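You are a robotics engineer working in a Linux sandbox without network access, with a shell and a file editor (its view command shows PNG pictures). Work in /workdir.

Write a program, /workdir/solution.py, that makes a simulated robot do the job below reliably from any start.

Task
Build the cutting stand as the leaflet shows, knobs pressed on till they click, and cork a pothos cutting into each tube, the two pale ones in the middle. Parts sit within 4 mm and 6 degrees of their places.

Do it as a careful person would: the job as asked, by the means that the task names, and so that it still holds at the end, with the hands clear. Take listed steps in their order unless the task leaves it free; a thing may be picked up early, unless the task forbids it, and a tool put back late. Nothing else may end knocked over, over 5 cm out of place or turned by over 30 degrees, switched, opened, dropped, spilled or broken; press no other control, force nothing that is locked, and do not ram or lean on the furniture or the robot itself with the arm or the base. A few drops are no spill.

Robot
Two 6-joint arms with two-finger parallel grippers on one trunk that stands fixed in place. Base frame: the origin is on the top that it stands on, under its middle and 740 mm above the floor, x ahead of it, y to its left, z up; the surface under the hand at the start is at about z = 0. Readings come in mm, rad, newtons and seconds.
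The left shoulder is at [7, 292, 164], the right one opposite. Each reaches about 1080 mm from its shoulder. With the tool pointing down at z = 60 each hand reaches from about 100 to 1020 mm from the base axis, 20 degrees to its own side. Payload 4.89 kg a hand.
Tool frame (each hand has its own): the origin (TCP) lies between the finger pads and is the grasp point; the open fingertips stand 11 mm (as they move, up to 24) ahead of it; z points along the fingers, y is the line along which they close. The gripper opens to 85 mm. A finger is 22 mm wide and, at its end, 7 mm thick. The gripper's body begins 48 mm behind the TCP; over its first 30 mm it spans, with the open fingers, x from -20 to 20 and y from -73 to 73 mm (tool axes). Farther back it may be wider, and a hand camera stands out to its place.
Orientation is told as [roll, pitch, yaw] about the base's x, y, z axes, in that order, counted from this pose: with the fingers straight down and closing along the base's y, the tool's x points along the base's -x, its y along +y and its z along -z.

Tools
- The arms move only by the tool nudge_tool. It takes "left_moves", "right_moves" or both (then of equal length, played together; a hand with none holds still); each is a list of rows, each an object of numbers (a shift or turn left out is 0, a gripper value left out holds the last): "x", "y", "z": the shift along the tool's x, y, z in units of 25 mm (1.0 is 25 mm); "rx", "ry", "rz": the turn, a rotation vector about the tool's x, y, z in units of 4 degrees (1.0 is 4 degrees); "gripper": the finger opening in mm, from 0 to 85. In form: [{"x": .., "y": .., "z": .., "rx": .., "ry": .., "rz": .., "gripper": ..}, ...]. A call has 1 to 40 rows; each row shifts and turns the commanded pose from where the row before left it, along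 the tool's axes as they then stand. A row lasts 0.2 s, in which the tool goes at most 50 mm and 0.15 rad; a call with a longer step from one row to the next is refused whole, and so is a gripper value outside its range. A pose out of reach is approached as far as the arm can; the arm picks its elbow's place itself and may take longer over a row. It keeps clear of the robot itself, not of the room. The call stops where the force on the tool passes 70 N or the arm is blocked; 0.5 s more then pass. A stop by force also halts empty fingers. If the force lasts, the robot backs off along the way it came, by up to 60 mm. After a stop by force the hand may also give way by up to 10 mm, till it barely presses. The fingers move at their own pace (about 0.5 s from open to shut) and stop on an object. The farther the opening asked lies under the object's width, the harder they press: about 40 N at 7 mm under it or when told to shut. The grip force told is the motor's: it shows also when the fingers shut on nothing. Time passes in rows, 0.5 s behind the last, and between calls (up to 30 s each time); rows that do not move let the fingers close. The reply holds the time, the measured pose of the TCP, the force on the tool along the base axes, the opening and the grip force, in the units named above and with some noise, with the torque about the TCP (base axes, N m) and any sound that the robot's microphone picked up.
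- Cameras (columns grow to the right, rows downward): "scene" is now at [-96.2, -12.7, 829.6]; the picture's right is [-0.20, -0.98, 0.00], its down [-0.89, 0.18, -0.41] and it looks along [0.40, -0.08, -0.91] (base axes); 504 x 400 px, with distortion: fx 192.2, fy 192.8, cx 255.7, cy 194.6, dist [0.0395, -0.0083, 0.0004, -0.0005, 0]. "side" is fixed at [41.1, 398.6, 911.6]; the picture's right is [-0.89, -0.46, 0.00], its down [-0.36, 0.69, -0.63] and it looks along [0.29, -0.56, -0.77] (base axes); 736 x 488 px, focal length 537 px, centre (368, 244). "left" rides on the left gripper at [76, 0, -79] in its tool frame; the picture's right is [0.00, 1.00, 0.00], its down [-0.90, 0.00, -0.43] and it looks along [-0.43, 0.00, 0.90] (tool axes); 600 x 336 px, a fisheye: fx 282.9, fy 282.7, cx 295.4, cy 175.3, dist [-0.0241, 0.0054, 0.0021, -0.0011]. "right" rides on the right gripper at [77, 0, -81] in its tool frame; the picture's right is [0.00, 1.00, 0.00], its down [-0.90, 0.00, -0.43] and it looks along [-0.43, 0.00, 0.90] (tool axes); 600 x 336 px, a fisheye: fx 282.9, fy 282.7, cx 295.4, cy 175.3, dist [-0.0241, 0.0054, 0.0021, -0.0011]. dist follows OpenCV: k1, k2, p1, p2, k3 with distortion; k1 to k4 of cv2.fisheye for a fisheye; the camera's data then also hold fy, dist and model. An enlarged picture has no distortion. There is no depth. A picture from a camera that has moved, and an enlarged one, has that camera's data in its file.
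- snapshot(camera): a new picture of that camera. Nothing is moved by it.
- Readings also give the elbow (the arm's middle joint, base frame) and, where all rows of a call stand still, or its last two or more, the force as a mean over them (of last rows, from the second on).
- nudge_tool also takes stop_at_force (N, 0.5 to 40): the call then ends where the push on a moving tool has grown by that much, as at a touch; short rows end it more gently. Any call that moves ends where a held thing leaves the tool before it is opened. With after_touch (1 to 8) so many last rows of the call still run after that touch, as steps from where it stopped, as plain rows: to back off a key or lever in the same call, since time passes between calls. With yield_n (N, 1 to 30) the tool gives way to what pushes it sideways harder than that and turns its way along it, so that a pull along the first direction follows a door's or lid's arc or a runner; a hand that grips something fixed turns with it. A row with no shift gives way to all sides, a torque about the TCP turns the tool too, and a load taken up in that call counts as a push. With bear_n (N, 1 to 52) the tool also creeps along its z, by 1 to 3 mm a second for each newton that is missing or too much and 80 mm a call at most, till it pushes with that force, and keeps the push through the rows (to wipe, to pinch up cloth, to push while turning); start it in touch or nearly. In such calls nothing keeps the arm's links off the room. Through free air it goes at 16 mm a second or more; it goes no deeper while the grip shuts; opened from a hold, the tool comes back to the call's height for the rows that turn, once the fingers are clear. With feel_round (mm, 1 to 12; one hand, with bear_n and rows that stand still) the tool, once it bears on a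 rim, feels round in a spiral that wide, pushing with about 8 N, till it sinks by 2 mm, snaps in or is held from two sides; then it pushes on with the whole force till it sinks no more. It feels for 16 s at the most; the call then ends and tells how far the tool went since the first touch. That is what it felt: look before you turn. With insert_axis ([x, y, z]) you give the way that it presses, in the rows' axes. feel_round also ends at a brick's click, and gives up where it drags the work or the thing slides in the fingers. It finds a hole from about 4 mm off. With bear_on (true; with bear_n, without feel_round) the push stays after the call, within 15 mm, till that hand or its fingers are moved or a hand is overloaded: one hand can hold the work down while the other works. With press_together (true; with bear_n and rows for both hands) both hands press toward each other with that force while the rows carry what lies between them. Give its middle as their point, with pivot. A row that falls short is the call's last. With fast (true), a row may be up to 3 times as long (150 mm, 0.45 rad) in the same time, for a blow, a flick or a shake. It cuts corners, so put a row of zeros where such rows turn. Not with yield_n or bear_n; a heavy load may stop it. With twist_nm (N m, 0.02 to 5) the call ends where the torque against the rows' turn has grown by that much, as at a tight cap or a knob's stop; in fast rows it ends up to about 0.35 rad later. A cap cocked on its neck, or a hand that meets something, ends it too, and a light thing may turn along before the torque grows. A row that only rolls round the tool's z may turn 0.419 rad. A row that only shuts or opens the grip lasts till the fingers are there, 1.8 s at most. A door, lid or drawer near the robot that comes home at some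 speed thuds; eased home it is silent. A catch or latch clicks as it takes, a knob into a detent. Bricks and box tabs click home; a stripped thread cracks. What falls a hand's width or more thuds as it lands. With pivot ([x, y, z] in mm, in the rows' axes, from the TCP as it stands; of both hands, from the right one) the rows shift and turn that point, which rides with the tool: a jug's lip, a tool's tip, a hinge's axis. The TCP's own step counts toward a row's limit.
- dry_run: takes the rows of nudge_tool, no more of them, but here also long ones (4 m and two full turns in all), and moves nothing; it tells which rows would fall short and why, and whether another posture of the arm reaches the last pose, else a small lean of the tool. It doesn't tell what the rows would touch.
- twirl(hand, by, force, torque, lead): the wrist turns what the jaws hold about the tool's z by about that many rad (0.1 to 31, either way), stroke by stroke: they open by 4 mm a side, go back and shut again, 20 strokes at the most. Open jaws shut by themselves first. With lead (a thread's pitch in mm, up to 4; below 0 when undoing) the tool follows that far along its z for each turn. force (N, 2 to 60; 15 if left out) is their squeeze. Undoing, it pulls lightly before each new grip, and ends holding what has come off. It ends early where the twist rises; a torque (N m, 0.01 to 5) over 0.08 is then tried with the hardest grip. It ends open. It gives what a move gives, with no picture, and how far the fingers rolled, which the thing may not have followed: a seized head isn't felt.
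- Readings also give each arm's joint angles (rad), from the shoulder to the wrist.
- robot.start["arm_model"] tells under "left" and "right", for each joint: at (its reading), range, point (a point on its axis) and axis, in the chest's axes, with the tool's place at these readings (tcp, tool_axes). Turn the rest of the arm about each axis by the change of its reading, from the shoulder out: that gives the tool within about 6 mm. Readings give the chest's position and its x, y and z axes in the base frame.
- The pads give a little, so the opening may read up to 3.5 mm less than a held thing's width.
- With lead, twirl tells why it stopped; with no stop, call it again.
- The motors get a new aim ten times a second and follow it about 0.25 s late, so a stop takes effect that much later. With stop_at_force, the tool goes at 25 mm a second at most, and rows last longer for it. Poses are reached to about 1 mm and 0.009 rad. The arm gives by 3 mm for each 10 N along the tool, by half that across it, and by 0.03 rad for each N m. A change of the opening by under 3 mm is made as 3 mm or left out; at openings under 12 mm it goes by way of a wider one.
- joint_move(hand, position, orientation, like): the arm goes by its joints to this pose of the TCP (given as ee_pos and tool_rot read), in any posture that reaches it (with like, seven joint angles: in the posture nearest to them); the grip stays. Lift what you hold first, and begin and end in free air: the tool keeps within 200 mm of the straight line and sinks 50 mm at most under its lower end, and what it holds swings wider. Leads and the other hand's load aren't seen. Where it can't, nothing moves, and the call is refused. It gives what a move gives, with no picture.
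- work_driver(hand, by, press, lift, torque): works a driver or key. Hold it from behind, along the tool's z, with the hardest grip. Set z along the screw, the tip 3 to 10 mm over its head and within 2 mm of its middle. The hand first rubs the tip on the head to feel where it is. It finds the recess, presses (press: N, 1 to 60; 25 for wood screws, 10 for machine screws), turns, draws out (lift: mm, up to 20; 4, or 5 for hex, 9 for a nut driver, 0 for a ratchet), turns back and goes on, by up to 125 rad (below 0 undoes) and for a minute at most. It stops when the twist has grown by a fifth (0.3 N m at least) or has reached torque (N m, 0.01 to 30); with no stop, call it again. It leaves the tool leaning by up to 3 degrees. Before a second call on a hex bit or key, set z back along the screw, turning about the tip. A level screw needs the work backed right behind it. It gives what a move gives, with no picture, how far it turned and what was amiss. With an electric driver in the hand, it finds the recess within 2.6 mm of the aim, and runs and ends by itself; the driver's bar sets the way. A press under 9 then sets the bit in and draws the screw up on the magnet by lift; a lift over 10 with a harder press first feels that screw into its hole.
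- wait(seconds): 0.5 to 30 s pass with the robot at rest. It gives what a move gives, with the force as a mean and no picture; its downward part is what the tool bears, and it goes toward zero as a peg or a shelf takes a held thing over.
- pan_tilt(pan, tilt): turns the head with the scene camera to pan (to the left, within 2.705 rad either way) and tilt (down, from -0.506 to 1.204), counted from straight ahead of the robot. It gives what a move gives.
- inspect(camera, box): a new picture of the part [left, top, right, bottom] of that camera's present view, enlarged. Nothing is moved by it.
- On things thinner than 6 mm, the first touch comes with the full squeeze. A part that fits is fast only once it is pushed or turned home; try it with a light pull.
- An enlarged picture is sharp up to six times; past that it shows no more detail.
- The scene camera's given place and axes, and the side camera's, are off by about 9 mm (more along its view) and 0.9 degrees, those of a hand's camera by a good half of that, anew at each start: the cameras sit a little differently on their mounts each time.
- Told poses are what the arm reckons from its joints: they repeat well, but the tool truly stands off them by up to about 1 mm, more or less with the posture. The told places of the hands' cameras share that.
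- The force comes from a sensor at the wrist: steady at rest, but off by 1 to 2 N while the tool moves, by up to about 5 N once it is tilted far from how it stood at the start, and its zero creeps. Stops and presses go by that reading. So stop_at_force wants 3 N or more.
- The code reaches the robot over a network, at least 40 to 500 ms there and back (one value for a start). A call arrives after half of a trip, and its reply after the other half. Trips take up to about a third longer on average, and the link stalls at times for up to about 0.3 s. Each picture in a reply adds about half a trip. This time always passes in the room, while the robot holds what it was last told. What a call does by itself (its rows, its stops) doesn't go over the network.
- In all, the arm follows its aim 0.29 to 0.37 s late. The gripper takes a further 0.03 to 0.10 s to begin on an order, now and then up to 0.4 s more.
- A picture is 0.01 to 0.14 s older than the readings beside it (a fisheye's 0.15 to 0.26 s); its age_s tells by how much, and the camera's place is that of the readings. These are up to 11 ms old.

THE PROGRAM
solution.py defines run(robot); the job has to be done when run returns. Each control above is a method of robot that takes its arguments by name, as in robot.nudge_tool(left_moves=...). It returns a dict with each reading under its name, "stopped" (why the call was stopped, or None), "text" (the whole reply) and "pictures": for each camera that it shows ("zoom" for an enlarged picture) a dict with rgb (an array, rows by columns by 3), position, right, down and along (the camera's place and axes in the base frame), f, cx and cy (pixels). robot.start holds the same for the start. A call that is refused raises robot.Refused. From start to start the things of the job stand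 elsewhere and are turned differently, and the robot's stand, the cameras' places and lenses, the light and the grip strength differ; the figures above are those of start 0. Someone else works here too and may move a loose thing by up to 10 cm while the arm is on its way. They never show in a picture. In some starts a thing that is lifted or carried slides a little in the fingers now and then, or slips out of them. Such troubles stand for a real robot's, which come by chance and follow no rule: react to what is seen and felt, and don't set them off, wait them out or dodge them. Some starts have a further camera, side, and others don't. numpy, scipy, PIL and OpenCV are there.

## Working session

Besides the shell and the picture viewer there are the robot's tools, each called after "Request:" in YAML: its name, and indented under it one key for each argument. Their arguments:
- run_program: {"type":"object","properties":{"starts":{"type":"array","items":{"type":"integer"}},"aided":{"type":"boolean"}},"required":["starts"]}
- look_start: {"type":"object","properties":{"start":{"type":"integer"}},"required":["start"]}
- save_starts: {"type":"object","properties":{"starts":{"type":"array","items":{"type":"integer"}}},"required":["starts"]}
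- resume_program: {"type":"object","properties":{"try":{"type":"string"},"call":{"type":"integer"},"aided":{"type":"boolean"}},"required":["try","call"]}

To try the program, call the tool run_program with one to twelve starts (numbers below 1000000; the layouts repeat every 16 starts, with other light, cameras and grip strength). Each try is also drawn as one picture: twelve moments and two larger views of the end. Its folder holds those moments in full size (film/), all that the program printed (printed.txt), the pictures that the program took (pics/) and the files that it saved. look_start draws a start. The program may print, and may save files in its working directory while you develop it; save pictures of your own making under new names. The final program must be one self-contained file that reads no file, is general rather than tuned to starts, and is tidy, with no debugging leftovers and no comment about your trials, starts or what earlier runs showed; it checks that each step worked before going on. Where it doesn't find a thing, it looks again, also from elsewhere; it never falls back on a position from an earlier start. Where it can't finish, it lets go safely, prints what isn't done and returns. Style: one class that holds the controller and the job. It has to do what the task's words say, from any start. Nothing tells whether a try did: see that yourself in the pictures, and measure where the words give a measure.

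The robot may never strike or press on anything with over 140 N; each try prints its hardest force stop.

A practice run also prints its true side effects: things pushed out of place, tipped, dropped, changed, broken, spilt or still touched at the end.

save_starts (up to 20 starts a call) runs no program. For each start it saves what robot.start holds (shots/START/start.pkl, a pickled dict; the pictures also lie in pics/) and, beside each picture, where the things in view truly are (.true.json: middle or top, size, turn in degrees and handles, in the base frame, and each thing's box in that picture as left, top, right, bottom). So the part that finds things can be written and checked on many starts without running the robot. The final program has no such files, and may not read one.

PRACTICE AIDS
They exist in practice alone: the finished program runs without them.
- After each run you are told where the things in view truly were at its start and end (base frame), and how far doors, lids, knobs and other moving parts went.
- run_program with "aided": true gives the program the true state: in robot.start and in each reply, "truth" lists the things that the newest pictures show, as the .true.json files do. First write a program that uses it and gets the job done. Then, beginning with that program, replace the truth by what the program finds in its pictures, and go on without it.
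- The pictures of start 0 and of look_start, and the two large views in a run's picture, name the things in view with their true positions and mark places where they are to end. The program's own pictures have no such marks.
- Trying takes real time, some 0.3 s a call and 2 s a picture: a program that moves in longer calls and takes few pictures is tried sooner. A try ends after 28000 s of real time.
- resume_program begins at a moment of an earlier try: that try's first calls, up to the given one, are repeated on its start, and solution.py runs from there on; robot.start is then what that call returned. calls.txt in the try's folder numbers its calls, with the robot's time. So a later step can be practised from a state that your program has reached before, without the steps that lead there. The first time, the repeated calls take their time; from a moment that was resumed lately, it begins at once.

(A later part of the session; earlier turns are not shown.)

```bash
cd /workdir && wc -l dev/p*.py && cat dev/p1_geom.py dev/p2_vision.py
```

```text
   321 dev/p1_geom.py
   350 dev/p2_vision.py
   173 dev/p3_parts.py
   277 dev/p4_find.py
   172 dev/p5_motion.py
   284 dev/p6_look.py
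   477 dev/p7_job.py
     4 dev/p8_run.py
    75 dev/p9_dev.py
     6 dev/pics.py
    14 dev/prep.py
  2153 total
"""Builds the cutting stand of the leaflet and corks a pothos cutting into each tube.

Lengths are in mm, angles in rad unless a name says degrees. A pose is a 4 x 4 matrix in the base frame.
"""
import itertools
from types import SimpleNamespace

import cv2
import numpy as np
from scipy import ndimage
from scipy.spatial.transform import Rotation

X, Y, Z = np.eye(3)
HANDS = ("left", "right")
FINGERS_DOWN = np.diag([-1.0, 1.0, -1.0])


# ---------------------------------------------------------------- poses

def unit(v):
    return v / (np.linalg.norm(v, axis=-1, keepdims=True) + 1e-12)


def turn(axis, degrees):
    return Rotation.from_rotvec(unit(np.asarray(axis, float)) * np.radians(degrees)).as_matrix()


def pose(place=(0, 0, 0), axes=None):
    T = np.eye(4)
    T[:3, 3] = place
    if axes is not None:
        T[:3, :3] = axes
    return T


def flat_pose(x, y, z, degrees):
    return pose((x, y, z), turn(Z, degrees))


def yaw_of(T):
    return np.degrees(np.arctan2(T[1, 0], T[0, 0]))


def carry(T, points):
    """Points given in the frame T, told in T's parent frame."""
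    return np.asarray(points, float) @ T[:3, :3].T + T[:3, 3]


def shifted(T, by):
    T = T.copy()
    T[..., :3, 3] += by
    return T


def axes_along(z, x_hint=X):
    """Right-handed axes with the given z, and x as near the hint as can be."""
    z = unit(np.asarray(z, float))
    y = np.cross(z, x_hint)
    y = unit(y if np.linalg.norm(y) > 1e-3 else np.cross(z, np.roll(x_hint, 1) + 0.1))
    return np.column_stack([np.cross(y, z), y, z])


def level_ways(T, step):
    """Level directions, this many degrees apart, from the one that T's z leans to."""
    return [turn(Z, degrees) @ unit(T[:3, 2] * (1, 1, 0) + 1e-3 * X) for degrees in range(0, 360, step)]


def angle_between(a, b):
    return np.degrees(np.arccos(np.clip(np.sum(unit(a) * unit(b), axis=-1), -1, 1)))


def apart(A, B):
    """Distance (mm) and turn (degrees) between two poses."""
    return (np.linalg.norm(A[:3, 3] - B[:3, 3]),
            np.degrees(Rotation.from_matrix(A[:3, :3].T @ B[:3, :3]).magnitude()))


def between(A, B, shares):
    """Poses at these shares of the straight way from A to B."""
    shares = np.asarray(shares, float)[:, None]
    spin = Rotation.from_matrix(A[:3, :3].T @ B[:3, :3]).as_rotvec()
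    T = np.tile(np.eye(4), (len(shares), 1, 1))
    T[:, :3, :3] = A[:3, :3] @ Rotation.from_rotvec(shares * spin).as_matrix()
    T[:, :3, 3] = A[:3, 3] + shares * (B[:3, 3] - A[:3, 3])
    return T


def in_rows(poses):
    """The poses after the first, with more put in where a step is too long for one row."""
    counts = [int(np.max(np.divide(apart(A, B), (49, 8.4)))) + 1 for A, B in zip(poses, poses[1:])]
    return np.concatenate([between(A, B, np.arange(1, n + 1) / n) for A, B, n in zip(poses, poses[1:], counts)])


def row_between(A, B):
    """The row of nudge_tool that takes the tool from pose A to pose B."""
    shift = A[:3, :3].T @ (B[:3, 3] - A[:3, 3]) / 25
    spin = np.degrees(Rotation.from_matrix(A[:3, :3].T @ B[:3, :3]).as_rotvec()) / 4
    return dict(zip(("x", "y", "z", "rx", "ry", "rz"), map(float, (*shift, *spin))))


# ---------------------------------------------------------------- the arm and what it may hit

def other(hand):
    return HANDS[hand == "left"]


def nearer_hand(place):
    return "left" if place[1] > 0 else "right"


def make_arm(hand, start):
    model = start["arm_model"][hand]
    point, axis = np.array(model["point"]), np.array(model["axis"])
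    across = axis[1]
    upper = point[3] - point[0] - across * ((point[3] - point[0]) @ across)
    wrist = abs((point[6] - point[5]) @ axis[5])
    return SimpleNamespace(
        sign=1 if hand == "right" else -1, base=point[0] + start["chest position"],
        limits=np.array(model["range"])[[0, 1, 3, 4, 5, 6]], upper=np.linalg.norm(upper),
        fore=np.linalg.norm(point[4] - point[3]), side=abs((point[5] - point[0]) @ across), wrist=wrist,
        tool=abs((model["tcp"] - point[5]) @ axis[6]))


def joints_for(arm, T):
    """Joint angles for tool poses (n, 4, 4), elbow up, and which of them are well within the arm's range."""
    x, z = T[:, :3, 0], T[:, :3, 2]
    wrist = T[:, :3, 3] - arm.tool * z - arm.base
    out2 = wrist[:, 0] ** 2 + wrist[:, 1] ** 2 - arm.side ** 2
    out = np.sqrt(np.maximum(out2, 1))
    swing = np.arctan2(wrist[:, 1], wrist[:, 0]) - np.arctan2(arm.sign * arm.side, out)
    swing = (swing + np.pi) % (2 * np.pi) - np.pi
    ahead = np.column_stack([np.cos(swing), np.sin(swing), 0 * swing])
    across = np.cross(Z, ahead)
    bend = np.arccos(np.clip(arm.sign * np.sum(across * z, 1), -1, 1))
    pitch = np.arctan2(-np.sum(z * ahead, 1), -z[:, 2])
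    link = ahead * np.cos(pitch)[:, None] - Z * np.sin(pitch)[:, None]
    r, h = out - arm.wrist * np.cos(pitch), wrist[:, 2] + arm.wrist * np.sin(pitch)
    cosine = (r * r + h * h - arm.upper ** 2 - arm.fore ** 2) / (2 * arm.upper * arm.fore)
    elbow = np.arccos(np.clip(cosine, -1, 1))
    lift = np.arctan2(r, h) - np.arctan2(arm.fore * np.sin(elbow), arm.upper + arm.fore * np.cos(elbow))
    low = arm.limits[3, 0] - 0.15
    nod = (lift + elbow - pitch - low) % (2 * np.pi) + low
    roll = arm.sign * np.arctan2(-np.sum(x * np.cross(z, link), 1), -np.sum(x * link, 1))
    Q = np.column_stack([arm.sign * swing, lift, elbow, nod, bend, roll])
    inside = np.all((Q > arm.limits[:, 0] + 0.08) & (Q < arm.limits[:, 1] - 0.08), axis=1)
    return Q, inside & (out2 > 70 ** 2) & (elbow > 0.3) & (np.sin(bend) > 0.35)


def arm_at(arm, Q):
    """Tool poses and the places of the arm's joints for joint angles (n, 6)."""
    swing, lift, elbow, nod, bend, roll = (Q[:, [k]] for k in range(6))
    ahead = np.hstack([np.cos(swing), arm.sign * np.sin(swing), 0 * swing])
    side = arm.sign * np.cross(Z, ahead)
    knee = arm.base + arm.upper * (ahead * np.sin(lift) + Z * np.cos(lift))
    fore = knee + arm.fore * (ahead * np.sin(lift + elbow) + Z * np.cos(lift + elbow))
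    pitch = lift + elbow - nod
    link = ahead * np.cos(pitch) - Z * np.sin(pitch)
    z = side * np.cos(bend) - (ahead * np.sin(pitch) + Z * np.cos(pitch)) * np.sin(bend)
    x = -link * np.cos(roll) - arm.sign * np.cross(z, link) * np.sin(roll)
    wrist = fore + arm.side * side + arm.wrist * link
    T = np.tile(np.eye(4), (len(Q), 1, 1))
    T[:, :3] = np.stack([x, np.cross(z, x), z, wrist + arm.tool * z], axis=2)
    return T, SimpleNamespace(side=side, knee=knee, fore=fore, link=link, wrist=wrist, z=z)


def arm_rods(arm, joints):
    """The arm up to the gripper as (from, to, radius, number of balls)."""
    j, base = joints, arm.base + 0 * joints.side
    return [(base + 70 * j.side, base + 150 * j.side, 62, 3),
            (base + 138 * j.side, j.knee + 138 * j.side, 50, 9),
            (j.knee + 150 * j.side, j.knee + 10 * j.side, 62, 4),
            (j.knee + 7 * j.side, j.fore + 7 * j.side, 43, 10),
            (j.fore - 15 * j.side, j.fore + arm.side * j.side, 44, 5),
            (j.wrist - (arm.wrist + 18) * j.link, j.wrist, 43, 4),
            (j.wrist - 18 * j.z, j.wrist + 75 * j.z, 42, 4)]


def arm_balls(rods):
    """The rods of arm_rods as the centres (n, m, 3) and radii of balls."""
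    balls = [(a + k * (b - a), radius) for a, b, radius, count in rods for k in np.linspace(0, 1, count)]
    return np.stack([centre for centre, _ in balls], 1), np.array([radius for _, radius in balls], float)


def fingertip(opening):
    """How far the fingertips stand ahead of the TCP at this opening."""
    return 24.3 - 57.15 + np.sqrt(57.15 ** 2 - (opening / 2 - 6.2) ** 2)


def pad_balls(opening):
    """The finger ends as balls (x, y, z, radius) in the tool frame."""
    tip, half, balls = fingertip(opening), opening / 2, []
    for s in (-1, 1):
        balls += [(x, s * (half + y), tip - 1.2, 1.2) for x in (-9.8, 9.8) for y in (1.2, 5.8)]
        balls += [(x, s * (half + 3.5), tip - 3.5, 3.5) for x in (-7.5, -2.5, 2.5, 7.5)]
        balls += [(x, s * (half + 7), tip - z, 7) for x in (-4.5, 4.5) for z in (12, 21, 30)]
    return np.array(balls)


def hand_balls(opening):
    """The gripper behind the finger ends, with its camera, as balls in the tool frame."""
    tip, half = fingertip(opening), opening / 2
    balls = [(0, 0, -118, 40), (0, 0, -145, 40), (-44, 0, -94, 20), (-44, 0, -114, 20), (80, 0, -100, 23),
             (52, 0, -117, 13), (0, 0, -67, 22)]
    for s in (-1, 1):
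        knuckle = np.array([0, s * (half + 24), tip - 49])
        outer = np.array([0, s * (59 + 0.11 * opening), -72 - 0.18 * opening])
        balls += [(*(knuckle + k * (outer - knuckle)), 9) for k in (0, 0.33, 0.67, 1)]
        balls += [(x, s * (half + 8), tip - 42, 9) for x in (-7, 7)]
        balls += [(x, s * (half / 2 + 11), tip / 2 - 55, 9) for x in (-11, 11)]
        balls += [(0, s * 20, -70, 23), (0, s * 26, -90, 23)]
    return np.array(balls, float) + (0, 0, 0, 1.5)


def placed_balls(T, balls):
    return balls[:, :3] @ T[:, :3, :3].transpose(0, 2, 1) + T[:, None, :3, 3]


def lowest(T, balls):
    return (placed_balls(T, balls)[..., 2] - balls[:, 3]).min(1)


def block(T, half, rounding=0.0):
    """An obstacle: a box about the pose T, grown by a radius."""
    return T, np.asarray(half, float), rounding


def rod(a, b, radius):
    a, b = np.asarray(a, float), np.asarray(b, float)
    return block(pose((a + b) / 2, axes_along(b - a + 1e-6)), (0, 0, np.linalg.norm(b - a) / 2), radius)


def ball_blocks(T, balls, spare):
    return [block(T @ pose(ball[:3]), 0 * X, ball[3] + spare) for ball in balls]


def gap(centres, radii, blocks):
    """The least distance between each set of balls (n, m, 3) and the blocks."""
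    least = np.full(len(centres), 1e3)
    if not centres.size:
        return least
    middle = centres.mean(1)
    spread = (np.linalg.norm(centres - middle[:, None], axis=2) + radii).max(1)
    for T, half, rounding in blocks:
        rough = np.linalg.norm(np.maximum(np.abs((middle - T[:3, 3]) @ T[:3, :3]) - half, 0), axis=1)
        near = np.flatnonzero(rough - spread - rounding < 60)
        if len(near):
            q = np.abs((centres[near] - T[:3, 3]) @ T[:3, :3]) - half
            d = np.linalg.norm(np.maximum(q, 0), axis=2) + np.minimum(q.max(2), 0) - rounding - radii
            least[near] = np.minimum(least[near], d.min(1))
    return least


def hits(origin, rays, blocks):
    """How many ray lengths from the origin each ray first meets a block."""
    nearest = np.full(rays.shape[:-1], 5000, np.float32)
    for T, half, rounding in blocks:
        start, way = (origin - T[:3, 3]) @ T[:3, :3], rays @ T[:3, :3] + 1e-9
        a, b = (-half - 0.85 * rounding - start) / way, (half + 0.85 * rounding - start) / way
        enter, leave = np.minimum(a, b).max(-1), np.maximum(a, b).min(-1)
        np.minimum(nearest, np.where((enter < leave) & (enter > 0), enter, 5000), out=nearest, casting="unsafe")
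    return nearest


def rod_gap(centres, radii, a, b, radius):
    """The least distance between each set of balls and its own rod from a to b."""
    along = (b - a)[:, None]
    share = np.clip(np.sum((centres - a[:, None]) * along, 2) / np.sum(along * along, 2), 0, 1)
    return (np.linalg.norm(centres - a[:, None] - share[..., None] * along, axis=2) - radii - radius).min(1)


def trunk_blocks(arms):
    """The head's mast and the feet of the arms."""
    blocks = [rod((0, 0, 0), (0, 0, 30), 50), block(pose((-18, 0, 78)), (92, 28, 22), 4),
              rod((0, 0, 90), (-155, 0, 760), 26), rod((-130, 0, 830), (-130, 0, 880), 80)]
    for arm in arms:
        blocks += [rod(arm.base * (1, 1, 0), arm.base + 10 * Z, 62), rod(arm.base * (1, 1, 0) - 30 * Z, arm.base * (1, 1, 0), 78)]
    return blocks


def wall_blocks(back, right):
    return [block(pose((back + 497, 0, 0)), (500, 3000, 3000)), block(pose((0, right - 497, 0)), (3000, 500, 3000))]


def joint_span(a, b):
    """How far sets of joint angles are apart, in steps that move the hand by some 15 mm."""
    return np.linalg.norm((np.asarray(b) - a) * (55, 55, 40, 25, 22, 14), axis=-1)


def connect(first, last, free_part, waypoint, tries):
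    """A way between two sets of joint angles: a tree of corners grows from each, till the two meet; else None.

    free_part(a, b) gives the straight way from a to b as far as it is free; waypoint tells where to grow to.
    """
    def open_between(a, b):
        way = free_part(a, b)
        return len(way) > 0 and np.allclose(way[-1], b)

    def nearest(tree, target):
        return [tree[k] for k in np.argsort(joint_span([branch[-1] for branch in tree], target))]

    def shortened(corners):
        corners = [q for a, b in zip(corners, corners[1:]) for q in np.linspace(a, b, 3)[:-1]] + corners[-1:]
        kept = corners[:1]
        while len(corners) > 1:
            corners = corners[next((k for k in range(len(corners) - 1, 1, -1) if open_between(corners[0], corners[k])), 1):]
            kept.append(corners[0])
        return kept

    trees, corners = ([[first]], [[last]]), [first, last] if open_between(first, last) else None
    for turns, side in itertools.product(range(tries), (0, 1)):
        if corners:
            break
        target = waypoint(turns, trees[side][(turns > 2) * turns * 7919 % len(trees[side])][-1])
        branch = nearest(trees[side], target)[0]
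        way = free_part(branch[-1], target)
        if len(way) > 3:
            branch = [*branch, way[-1 if np.allclose(way[-1], target) else -3]]
            trees[side].append(branch)
            met = next((b for b in nearest(trees[1 - side], branch[-1])[:2] if open_between(branch[-1], b[-1])), None)
            corners = met and shortened(shortened(branch + met[::-1])[::-1])[::2 * side - 1]
    return corners and np.vstack([np.linspace(a, b, int(joint_span(a, b)) + 2) for a, b in zip(corners, corners[1:])])


# ---------------------------------------------------------------- pictures

ZOOM = [130, 0, 460, 330]

# Colours after white balance: the range of the hue in degrees, and that of the saturation.
TINTS = {"walnut": (52, 115, 0.11, 0.8), "beech": (41, 57, 0.33, 0.78), "pine": (31, 52, 0.2, 0.66),
         "cork": (33, 56, 0.25, 0.75), "brass": (8, 31, 0.45, 2), "green": (-50, 3, 0.2, 3),
         "skirting": (30, 62, 0.76, 3)}


def told_camera(picture):
    axes = np.column_stack([picture["right"], picture["down"], picture["along"]])
    return pose(picture["position"], Rotation.from_matrix(axes).as_matrix())


def colour_cast(rgb):
    """The colour of the grey top, which fills most of a picture from above."""
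    logs = np.log(cv2.blur(rgb.astype(np.float32), (5, 5))[::4, ::4].reshape(-1, 3) + 1)
    logs = logs[logs[:, 1] > np.median(logs[:, 1]) - 0.5]
    logs -= logs[:, [1]]
< truncated lines 357-420 >
... makes what lies behind it a little greener: a map of where that shows, and one that steps up at its edges."""
    r, g, b = np.moveaxis(cv2.GaussianBlur(view.rgb, (0, 0), 1.2), 2, 0)
    green, yellow = (g - r) / (g + 10), (g - b) / (g + 10)
    green -= np.median(np.append(green[(np.hypot(green, yellow) < 0.04) & (view.seen > 0)], 0))
    on_grey = ramp(green, 0.015, 0.035) * ramp(-green, -0.14, -0.1) * ramp(-np.abs(yellow - 0.02), -0.1, -0.06)
    on_wood = ramp(-green, 0.04, 0.06) * ramp(green, -0.17, -0.12)
    return {"glass": np.float32(on_grey + 0.4 * on_wood), "glaze": np.float32(0.6 * np.arcsinh(np.minimum(green, 0.07) / 0.04))}


def tint(view, name):
    """How well each pixel has this colour, from 0 to 1."""
    if "hue" not in view.maps:
        r, g, b = np.moveaxis(cv2.GaussianBlur(view.rgb, (0, 0), 0.6), 2, 0)
        light = (r + g + b) / 3
        view.maps["hue"] = np.degrees(np.arctan2(r - g, g - b))
        view.maps["saturation"] = np.hypot(r - g, g - b) / (light + 3)
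        grey = np.median(light[(view.maps["saturation"] < 0.08) & (view.seen > 0)].tolist() + [100])
        view.maps["paper"] = (ramp(light / grey, 0.95, 1.5) * ramp(-view.maps["saturation"], -0.2, -0.1)).astype(np.float32)
    if name == "stem" and name not in view.maps:
        view.maps[name] = cv2.dilate(tint(view, "green"), np.ones((3, 3), np.uint8))
    if name in ("glass", "glaze") and name not in view.maps:
        view.maps.update(glass_maps(view))
    if name not in view.maps:
        low, high, least, most = TINTS[name]
        hue, saturation = view.maps["hue"], view.maps["saturation"]
        view.maps[name] = (ramp(hue, low - 3, low + 3) * ramp(-hue, -high - 3, -high + 3)
                           * ramp(saturation / least, 0.7, 1.3) * ramp(-saturation / most, -1.1, -0.9)).astype(np.float32)
        if name == "brass":
            view.maps[name] = np.maximum(view.maps[name], ramp(view.rgb[..., :2].min(2), 215, 240))
    return view.maps[name]


def tint_at(views, name, points):
    """The mean of a colour's map at these points over the views that see them, and the number of those views."""
    total = count = 0
    for view in views:
        uv, seen = sighted(view, points, name)
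        total, count = total + seen * sample(tint(view, name), uv), count + seen.astype(np.float32)
    return total / np.maximum(count, 1), count


# ---------------------------------------------------------------- shapes and their edges

def brick(x, y, z):
    """The corners of a box, from its ranges along the three axes."""
    return np.array(list(itertools.product(x, y, z)), float)


def lathe(*profile, sides=32):
    """The corners of a convex turned body about z, from (z, radius) pairs."""
    a = np.arange(sides) * 2 * np.pi / sides
    return np.vstack([np.column_stack([r * np.cos(a), r * np.sin(a), z + 0 * a]) for z, r in profile])


def oblong(x, y, length, width, z, hole=False):
    """Points round a level rectangle, each with the direction that leads off the material."""
    marks = []
    for s in (-1, 1):
        marks += [(x + k, y + s * width / 2, z, 0, s, 0) for k in np.linspace(2 - length / 2, length / 2 - 2, int(length / 4) + 4)]
        marks += [(x + s * length / 2, y + k, z, s, 0, 0) for k in np.linspace(2 - width / 2, width / 2 - 2, int(width / 4) + 4)]
    return np.array(marks, float) * (1, 1, 1, *[-1 if hole else 1] * 3)


def bore(x, y, diameter, z):
    """Points round a level round hole, each with the direction that leads off the material."""
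    a = np.arange(24) * np.pi / 12
    out = np.column_stack([np.cos(a), np.sin(a), 0 * a])
    return np.hstack([(x, y, z) + out * diameter / 2, -out])


def outline(shape, T, view, spacing=4.0):
    """Points of the shape's outline as this view sees it, and the picture's direction out of the shape at each."""
    hulls, found = [], []
    for solid in shape.solids:
        corners = carry(T, solid)
        uv, depth = project(view, corners)
        if depth.min() < 20:
            return np.zeros((0, 3)), np.zeros((0, 2))
        order = cv2.convexHull(uv.astype(np.float32), returnPoints=False)[:, 0]
        sides = np.roll(uv[order], -1, 0) - uv[order]
        hulls.append((corners[order], uv[order], np.linalg.norm(sides, axis=1), unit(sides[:, ::-1] * (1, -1))))
    for k, (corners, uv, lengths, normals) in enumerate(hulls):
        ends = np.r_[0, np.cumsum(lengths)]
        marks = np.arange(spacing / 2, ends[-1], spacing)
        side = np.searchsorted(ends, marks) - 1
        share = ((marks - ends[side]) / lengths[side])[:, None]
        points = corners[side] + share * (np.roll(corners, -1, 0) - corners)[side]
        at, keep = project(view, points)[0] + 2 * normals[side], np.ones(len(marks), bool)
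        for _, uv2, _, normals2 in hulls[:k] + hulls[k + 1:]:
            keep &= np.einsum("ijk,jk->ij", at[:, None] - uv2, normals2).max(1) > 0.5
        found.append((points[keep], normals[side][keep]))
    return np.vstack([p for p, _ in found]), np.vstack([n for _, n in found])


def face_edges(shape, T, view):
    """Points of the edges of the shape's top face, and the picture's direction off the face at each."""
    points = carry(T, shape.edges[:, :3])
    along = np.cross(shape.edges[:, 3:], Z) @ T[:3, :3].T
    uv = project(view, points)[0]
    normals = unit(project(view, points + along)[0] - uv)[:, ::-1] * (1, -1)
    out = project(view, points + shape.edges[:, 3:] @ T[:3, :3].T)[0] - uv
    return points, normals * np.sign(np.sum(normals * out, 1))[:, None]


def edge_marks(shape, T, view, reach):
    """Searches the picture across each of the shape's edges, this many mm either way.

    Gives the points, their directions in the picture, where the edge was found and how distinct it is.
    """
    points, normals = face_edges(shape, T, view) if hasattr(shape, "edges") else outline(shape, T, view)
    uv, depth = project(view, points)
    span = int(np.clip(reach * view.f / max(np.median(depth), 20), 2, 40)) if len(points) else 2
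    steps = np.arange(-span - 4, span + 5)
    lines = uv[:, None] + steps[:, None] * normals[:, None]
    keep = sample(view.seen, lines[:, ::2]).all(1) & sighted(view, points, shape.tint)[1]
    points, normals, uv, lines = points[keep], normals[keep], uv[keep], lines[keep]
    colours, own = sample(view.rgb, lines), sample(tint(view, shape.tint), lines)
    if hasattr(shape, "edges"):
        change = colours[:, 5:-3] - colours[:, 3:-5]
        grey = change.mean(2, keepdims=True)
        slope = np.sqrt(grey[..., 0] ** 2 + 6 * np.sum((change - grey) ** 2, 2))
        light = colours.mean(2) + 12
        inner = ramp(light[:, :-8] / np.median(light[:, :3], axis=1, keepdims=True), 0.55, 0.85)
        merit = ramp(slope / light[:, :-8], 0.03, 0.3) * inner * (own[:, :-8] + own[:, 1:-7]) / 2
    else:
        chroma = colours - colours.mean(2, keepdims=True)
        chroma /= colours.mean(2, keepdims=True) + 12
        slope = np.linalg.norm(chroma[:, 5:-3] - chroma[:, 3:-5], axis=2)
        step = (own[:, :-8] + own[:, 1:-7] + own[:, 2:-6] - own[:, 6:-2] - own[:, 7:-1] - own[:, 8:]) / 3
        merit = np.clip(step, 0, 1)
    merit = merit * (0.75 + 0.25 * slope / (slope.max(1, keepdims=True, initial=0) + 1e-6))
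    best = np.argmax(merit * np.exp(-0.3 * (steps[4:-4] / span) ** 2), axis=1)
    rows = np.arange(len(best))
    near = np.clip(best[:, None] + np.arange(-2, 3), 0, 2 * span)
    weights = slope[rows[:, None], near] ** 3 + 1e-12
    offset = np.sum(weights * near, 1) / weights.sum(1) - span
    return SimpleNamespace(view=view, local=carry(np.linalg.inv(T), points), normals=normals,
                           found=uv + offset[:, None] * normals, weight=ramp(merit[rows, best], 0.15, 0.6))


def stem_marks(T, view, reach):
    """Searches the picture across a cutting's stem for its green middle line; gives what edge_marks gives."""
    local = np.outer(np.linspace(-19, -82, 22), Z)
    (uv, seen), depth = sighted(view, carry(T, local)), project(view, carry(T, local[10]))[1]
    normal, scale = unit(uv[-1] - uv[0])[::-1] * (1, -1), view.f / max(depth, 20)
    span, side = int(np.clip((reach + 2) * scale, 3, 60)), int(np.clip(5 * scale, 4, 30))
    steps = np.arange(-span - side, span + side + 1)
    lines = uv[:, None] + steps[:, None] * normal
    keep = seen & sample(view.seen, lines[:, side:-side:2]).all(1) & (np.linalg.norm(uv[-1] - uv[0]) > 15 * scale)
    green = ndimage.gaussian_filter1d(sample(tint(view, "green"), lines[keep]), max(scale, 0.7), axis=1)
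    ridge = green[:, side:-side] - np.maximum(green[:, :-2 * side], green[:, 2 * side:])
    best = np.argmax(ridge * np.exp(-0.3 * (steps[side:-side] / span) ** 2), axis=1)
    rows, near = np.arange(len(best))[:, None], best[:, None] + np.arange(2 * side + 1)
    weights = green[rows, near] ** 2 + 1e-9
    offset = np.sum(weights * steps[near], 1) / weights.sum(1)
    return SimpleNamespace(view=view, local=local[keep], normals=np.tile(normal, (len(best), 1)),
                           found=uv[keep] + offset[:, None] * normal, weight=ramp(ridge[rows[:, 0], best], 0.1, 0.4))


def glass_ridge(T, view, heights, reach):
    """How well a band of a tube's width stands out, at these heights along it and at each mm of shift across it.

    Gives that, and for each height the pixel, the picture's way across in pixels a mm, and whether it is in sight.
    """
    points = carry(T, np.outer(heights, Z))
    (uv, seen), depth = sighted(view, points, "glaze"), project(view, points)[1]
    across = np.outer(view.f / np.maximum(depth, 20), unit(uv[-1] - uv[0])[::-1] * (1, -1))
    lines = uv[:, None] + np.arange(-reach - 17, reach + 18)[:, None] * across[:, None]
    glaze = ndimage.uniform_filter1d(sample(tint(view, "glaze"), lines), 5, axis=1)
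    left, inner_left, inner_right, right = (glaze[:, k:k + 2 * reach + 1] for k in (2, 8, 26, 32))
    steps = np.clip([inner_left - left, inner_right - right], -0.7, 0.7)
    seen &= sample(view.seen, lines[:, reach:-reach or None:3]).all(1)
    return steps.min(0) * 0.7 + steps.max(0) * 0.3, uv, across, seen & (abs(T[:3, 2] @ unit(points.mean(0) - view.told[:3, 3])) < 0.93)


def tube_marks(T, view, reach):
    """Searches the picture across a tube for its middle line; gives what edge_marks gives."""
    heights = np.arange(10, 140, 3)
    ridge, uv, across, seen = glass_ridge(T, view, heights, reach)
    ridge = ndimage.uniform_filter1d(ridge * seen[:, None], 3, axis=0)
    weights = np.exp(20 * (ridge - ridge.max(1, keepdims=True)))
    found = uv + across * (weights @ np.arange(-reach, reach + 1) / weights.sum(1))[:, None]
    return SimpleNamespace(view=view, local=np.outer(heights, Z)[seen], normals=unit(across[seen]), found=found[seen],
                           weight=ramp(ridge.max(1), 0.15, 0.45)[seen])


def mark_errors(marks, T):
    """Each mark's error in pixels, and its change with a twist of the shape and with one of the camera."""
    C, points = camera(marks.view), carry(T, marks.local)
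    local = (points - C[:3, 3]) @ C[:3, :3]
    error = np.sum((marks.found - project(marks.view, points)[0]) * marks.normals, 1)
    slant = np.sum(marks.normals * local[:, :2], 1) / local[:, 2]
    change = np.column_stack([marks.normals, -slant]) * (marks.view.f / local[:, [2]])
    world = change @ C[:3, :3].T
    return (error, np.hstack([world, np.cross(points - T[:3, 3], world)]), -np.hstack([change, np.cross(local, change)]))


def twisted(T, twist):
    return pose(T[:3, 3] + twist[:3], Rotation.from_rotvec(twist[3:]).as_matrix() @ T[:3, :3])


def trust(error, weight):
    """Weights that leave out stray edges."""
    width = max(1.0, 1.8 * np.median(np.abs(error[weight > 0.3]))) if np.any(weight > 0.3) else 1.0
    return weight / (1 + (error / width) ** 2) ** 2


ON_TOP = np.eye(6)[:, [0, 1, 5]]
FREE = np.eye(6)
FIXED = FREE[:, :0]


def twist_between(A, B):
    return np.r_[B[:3, 3] - A[:3, 3], Rotation.from_matrix(B[:3, :3] @ A[:3, :3].T).as_rotvec()]


def fit(shape, T, views, freedom, reaches=(8, 4, 2), line=None, firmness=0.0, anchor=None):
    """Moves the pose, along the twists in the columns of freedom, till the shape's edges lie on the pictures'.

    line finds the marks of a middle line. A spring of this firmness draws the pose to the anchor, or to where it began.
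    Gives the pose and the share of the edges in sight that agree with it; -1 if hardly any is in sight.
    """
    anchor = T if anchor is None else anchor
    spring, damping = (freedom.T * np.repeat(weights, 3) for weights in ((firmness, 50 ** 2 * firmness), (0.05, 30)))
    for reach in reaches:
        marks = [edge_marks(shape, T, view, reach) for view in views if shape]
        marks += [line(T, view, reach) for view in views if line]
        weight = np.concatenate([m.weight for m in marks] + [np.zeros(0)])
        if np.sum(weight) < 6:
            return T, 0.0 if len(weight) > 12 else -1.0
        for _ in range(4):
            error, change, _ = map(np.concatenate, zip(*(mark_errors(m, T) for m in marks)))
            change = change @ freedom
            weighted = change.T * trust(error, weight)
            pull = weighted @ error - spring @ twist_between(anchor, T)
            T = twisted(T, freedom @ np.linalg.solve(weighted @ change + (spring + damping) @ freedom, pull))
    pixel = np.concatenate([project(m.view, carry(T, m.local))[1] / m.view.f for m in marks])
    return T, float(np.mean((weight > 0.3) & (np.abs(error) < 1.2 + 0.5 / pixel)))


def calibrate(eye, views, things, reaches=(10, 6, 4, 2.5, 2)):
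    """Finds how the camera truly sits on its mount, from flat (shape, pose) things seen in several of its views.

    Gives the things' poses.
    """
    poses, size = [T for _, T in things], 6 + 3 * len(things)
    belief = np.diag([1 / 4 ** 2] * 2 + [1 / 9 ** 2] + [1 / 0.008 ** 2] * 3 + [1e-3] * (size - 6)) * 10
    for reach in reaches:
        marks = [(k, edge_marks(shape, poses[k], view, reach)) for k, (shape, _) in enumerate(things) for view in views]
        weight = np.concatenate([m.weight for _, m in marks])
        for _ in range(4):
            errors, changes = [], []
            for k, m in marks:
                error, of_thing, of_camera = mark_errors(m, poses[k])
                change = np.zeros((len(error), size))
                change[:, :6], change[:, 6 + 3 * k:9 + 3 * k] = of_camera, of_thing @ ON_TOP
                errors.append(error)
                changes.append(change)
            error, change = np.concatenate(errors), np.vstack(changes)
            weighted = change.T * trust(error, weight)
            now = np.r_[eye.fix[:3, 3], Rotation.from_matrix(eye.fix[:3, :3]).as_rotvec(), np.zeros(size - 6)]
            step = np.linalg.solve(weighted @ change + belief, weighted @ error - belief @ now)
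            eye.fix = eye.fix @ twisted(np.eye(4), step[:6])
            poses = [twisted(T, ON_TOP @ step[6 + 3 * k:9 + 3 * k]) for k, T in enumerate(poses)]
    return poses
```

```bash
cd /workdir && cat dev/p3_parts.py
```

```text
# ---------------------------------------------------------------- the parts

def stencil(solids, z, bores=()):
    """Points (x, y, z, weight) that count for the solids' plan, and against a band round it and the bores in it."""
    low = np.vstack(solids).min(0)[:2] - 12
    size = np.ceil(np.vstack(solids).max(0)[:2] + 12 - low).astype(int)
    plan = np.zeros(size[::-1], np.uint8)
    for solid in solids:
        cv2.fillConvexPoly(plan, cv2.convexHull(np.round(solid[:, :2] - low).astype(np.int32)), 1)
    for x, diameter in bores:
        cv2.circle(plan, tuple(np.round((x, 0) - low).astype(int)), int(diameter / 2), 0, -1)
    inside = np.exp(-ndimage.distance_transform_edt(plan) / 15) * plan
    outside = (ndimage.distance_transform_edt(1 - plan) < 10) * (1 - plan)
    weight = (inside / inside.sum() - outside / outside.sum())
    rows, columns = np.nonzero(weight)
    return np.column_stack([columns + low[0], rows + low[1], z + 0 * rows, weight[rows, columns]])


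def board(colour, length, width, heights, bores, slots=()):
    """A level board with holes in a row. Its x runs along it; z = 0 is the top that it stands on."""
    solids, top = [brick((-length / 2, length / 2), (-width / 2, width / 2), heights)], heights[1]
    edges = [oblong(0, 0, length, width, top)] + [bore(x, 0, diameter, top) for x, diameter in bores]
    edges += [oblong(x, 0, 12.4, 26.4, top, hole=True) for x in slots]
    return SimpleNamespace(tint=colour, solids=solids, edges=np.vstack(edges),
                           rests=[SimpleNamespace(pose=np.eye(4), period=180, probe=stencil(solids, top, bores))])


def loose(colour, solids, rests):
    """A small part, with the ways it can lie: (turn, height of its origin, degrees after which it looks the same)."""
    ways = []
    for axes, height, period in rests:
        T = pose(height * Z, axes)
        lying = [carry(T, solid) for solid in solids]
        ways.append(SimpleNamespace(pose=T, period=period, probe=stencil(lying, 0.7 * np.vstack(lying)[:, 2].max())))
    return SimpleNamespace(tint=colour, solids=solids, rests=ways)


def boxes(shape, T):
    """The shape's solids as obstacles."""
    blocks = []
    for solid in shape.solids:
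        half = np.ptp(solid, axis=0) / 2
        rounding = 0.7 * half.min() * (len(solid) > 8)
        blocks.append(block(T @ pose(solid.min(0) + half), half - rounding, rounding))
    return blocks


SOCKETS = (-99.0, -33.0, 33.0, 99.0)
POSTS = (-155.0, 155.0)
RACK_HOLES = (-84.0, -28.0, 28.0, 84.0)
HOLDER_HOLES = (-108.0, -36.0, 36.0, 108.0)

PLINTH = board("walnut", 360, 90, (0, 28), [(x, 26.3) for x in SOCKETS], POSTS)
RAIL = board("walnut", 350, 46, (0, 15), [(x, 26.8) for x in SOCKETS] + [(x, 11.1) for x in POSTS])
RACK = loose("pine", [brick((-115, 115), (-35, 35), (0, 42))], [(np.eye(3), 0, 180)])
HOLDER = loose("pine", [brick((-150, 150), (-25, 25), (92, 102)), brick((-150, 150), (-35, 35), (0, 8)),
                        brick((-150, -138), (-25, 25), (8, 92)), brick((138, 150), (-25, 25), (8, 92))],
               [(np.eye(3), 0, 180)])

# An upright's origin is the middle of the shoulder round its tenon; z runs to the pin.
UPRIGHT = loose("beech", [brick((-9, 9), (-18, 18), (0, 85)), brick((-5.8, 5.8), (-12.8, 12.8), (-16, 0)),
                          lathe((85, 5), (107, 5), (111, 3.5))],
                [(turn(Y, 90), 9, 360), (turn(X, 90), 18, 360)])
# A knob's origin is the mouth of its bore.
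KNOB = loose("brass", [lathe((0, 10), (14, 11.4), (23, 10))], [(np.eye(3), 0, 1)])
TUBE = SimpleNamespace(tint="glaze", solids=[lathe((0, 6.5), (2, 10.5), (7, 12.5), (145, 12.5))])
SQUARE_END = SimpleNamespace(solids=[lathe((0, 12.5), (145, 12.5))])
# A cutting's origin is the underside of its cork's head; z runs to the leaves.
CORK = SimpleNamespace(tint="cork", solids=[lathe((0, 13.5), (15.5, 13.5)), lathe((0, 9.2), (-7.5, 9.2), (-13.5, 7.5))])
HEAD = SimpleNamespace(tint="cork", solids=CORK.solids[:1])

# The leaflet leans back on its stand. Its origin is the middle of the sheet's foot; x runs level to the back.
LEAFLET_SLOPE = np.array([np.sin(np.radians(30)), 0, np.cos(np.radians(30))])
LEAFLET = SimpleNamespace(tint="paper", rests=[SimpleNamespace(pose=np.eye(4), period=360, probe=np.array(
    [(x, y, 0, np.sign(x) / 280) for x in (-8, -4, 4, 8) for y in range(-207, 210, 6)]
    + [(*(z / LEAFLET_SLOPE[2] * LEAFLET_SLOPE + x * X + s * (210 - y) * Y), np.sign(y) / 60)
       for z in (20, 50, 80) for x in range(-6, 7, 3) for s in (-1, 1) for y in (-8, 5)]))])


def leaflet_blocks(T):
    sheet = pose(153 * LEAFLET_SLOPE - 3 * X, axes_along(LEAFLET_SLOPE))
    return [block(T @ sheet, (1, 210, 153), 4), block(T @ pose((170, 0, 132)), (20, 60, 132)), block(T @ pose(95 * X), (95, 210, 4))]


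def other_kit_blocks(T):
    """A second leaflet, and the parts of its kit, which lie before it and to its left."""
    return leaflet_blocks(T) + [block(T @ pose((-175, 150, 0)), (160, 330, 22)), block(T @ pose((-150, 300, 0)), (150, 200, 130))]


def grasp_set(width, rolls, tilt, point, past, cost, far_camera=0.0, spares=(11, 4.5)):
    """Ways to take a part across this width, each from all the rolls about the part's z.

    The tool leans by tilt from the part's -z and its fingertips end so far past the point. Having the camera on
    the part's upper side costs far_camera, and opening the fingers by little costs something too.
    """
    toward, ways = turn(Y, -tilt) @ -Z, []
    for side, spare in itertools.product((1, -1), spares):
        G = pose(point + (past - fingertip(width)) * toward, np.column_stack([np.cross(side * Y, toward), side * Y, toward]))
        ways.append(SimpleNamespace(poses=np.stack([flat_pose(0, 0, 0, roll) @ G for roll in rolls]), width=width,
                                    opening=width + 2 * spare, cost=cost + far_camera * (side < 0) + 0.3 * (spare < 8)))
    return ways


def round_grasps(width, top):
    """Ways to take the last 18 mm of a round part."""
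    options = ((0, 13, 0), (20, 9.5, 0.2), (40, 7.5, 0.5), (60, 7, 0.8), (75, 8, 0.9), (90, 9.5, 1))
    return [way for tilt, past, cost in options for way in grasp_set(width, ALL_ROUND, tilt, (top - 5) * Z, past, cost, 0.2)]


def filling(solids):
    """Balls that fill the solids."""
    balls = []
    for solid in solids:
        low, high = solid.min(0), solid.max(0)
        radius = (high - low).min() / 2
        rows = [np.linspace(a + radius, b - radius, int(np.ceil((b - a) / radius / 2 - 0.01))) for a, b in zip(low, high)]
        balls += [(*centre, radius) for centre in itertools.product(*rows)]
    return np.array(balls)


def cutting_blocks(T):
    """Cork, plug, stem, stalks and leaves; a cutting that lies has its widest leaves spread level."""
    rods = ((6, 9.5, 13.5), (-6, -4, 9.2), (-86, -13, 2.5), (16, 40, 5), (60, 73, 23 + 9 * ramp(T[2, 2], 0.3, 0.6)))
    return [rod(carry(T, a * Z), carry(T, b * Z), radius) for a, b, radius in rods]


def kind(shape, count=1, grasps=(), rolls=(0, 180), entry=0, closing=(), balls=None, rests=None):
    """A sort of thing: how many there are, how it is taken, and by which turns about its z it looks the same.

    entry is how deep it goes into its seat; the fingers close on it in steps, so far under its width.
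    """
    return SimpleNamespace(shape=shape, count=count, grasps=grasps, entry=entry, closing=closing,
                           rolls=np.stack([flat_pose(0, 0, 0, roll) for roll in rolls]),
                           rests=rests or [rest.pose for rest in shape.rests],
                           balls=filling(shape.solids) if balls is None else np.array(balls, float))


ALL_ROUND = range(0, 360, 15)
UPRIGHT_GRASPS = [
    way for tilt, cost in ((50, 0.2), (60, 0), (72, 0), (90, 0.1)) for height, extra in ((52, 0), (66, 0.1))
    for width, rolls, half in ((36, (0, 180), 9), (18, (90, 270), 14))
    for way in grasp_set(width, rolls, tilt, height * Z, half - 2.5 - 11 * np.cos(np.radians(tilt)), cost + extra, 0.6)]
RAIL_GRASPS = [
    way for tilt in (0, 15, 30) for x in (0, -16, 16, -66, 66)
    for way in grasp_set(46, (0, 180), tilt, (x, 0, 2.5 + 11 * np.sin(np.radians(tilt))), 0, tilt / 60 + abs(x) / 80)]
CUTTING_GRASPS = [
    way for tilt, cost in ((55, 0.5), (62, 0.1), (68, 0), (78, 0), (90, 0.1), (110, 0.6), (135, 0.9))
    for past, shallow in ((10.5, 0), (8, 0.1), (4.5, 0.8))
    for way in grasp_set(27, ALL_ROUND, tilt, 8 * Z, past, cost + shallow, 0.5)]
ASTRIDE_STEM = [way for tilt in (55, 70, 85, 100, 120) for z, cost in ((-28, 0), (-42, 0.3), (-62, 0.8))
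                for way in grasp_set(14, ALL_ROUND, tilt, z * Z, 5, cost, spares=[0])]
ON_ITS_BACK = [way for tilt in (0, 20) for way in grasp_set(13, ALL_ROUND, tilt, 0 * Z, -4 - tilt / 5, tilt / 40, spares=[0])]
CUTTING_BALLS = [(0, 0, 7.5, 13.5), (0, 0, -6, 9), (0, 0, 26, 6), (0, 0, 48, 16), (0, 0, 68, 23),
                 *((0, 0, z, 2.5) for z in range(-86, -15, 7))]

KINDS = {
    "plinth": kind(PLINTH), "holder": kind(HOLDER), "rack": kind(RACK),
    "upright": kind(UPRIGHT, 2, UPRIGHT_GRASPS, entry=16, closing=[8]),
    "rail": kind(RAIL, 1, RAIL_GRASPS, entry=26, closing=[8]),
    "knob": kind(KNOB, 2, round_grasps(24, 24) + grasp_set(24, ALL_ROUND, 135, 7 * Z, 5, 1.5), ALL_ROUND,
                 entry=11, closing=[8], rests=[np.eye(4), pose(12 * Z, turn(Y, 90))]),
    "tube": kind(TUBE, 4, round_grasps(25, 145), ALL_ROUND, entry=118, closing=[5], rests=[pose(12.5 * Z, turn(Y, 90))]),
    # A cork is soft: the fingers stop at the first step at which they feel it.
    "cutting": kind(CORK, 4, CUTTING_GRASPS, ALL_ROUND, entry=88, closing=[-6, -3, 0.2, 3.5], balls=CUTTING_BALLS,
                    rests=[pose(17 * Z, turn(Y, 83))]),
}

# The leaflet's steps: the sort of part, its seat on the plinth and, of a cutting, its shade.
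STEPS = ([("upright", pose((x, 0, 28)), None) for x in POSTS] + [("rail", pose(113 * Z), None)]
         + [("knob", pose((x, 0, 128)), None) for x in POSTS] + [("tube", pose((x, 0, 10)), None) for x in SOCKETS]
         + [("cutting", pose((x, 0, 155)), shade) for x, shade in zip(SOCKETS[::-1], ("dark", "pale", "pale", "dark"))])
```

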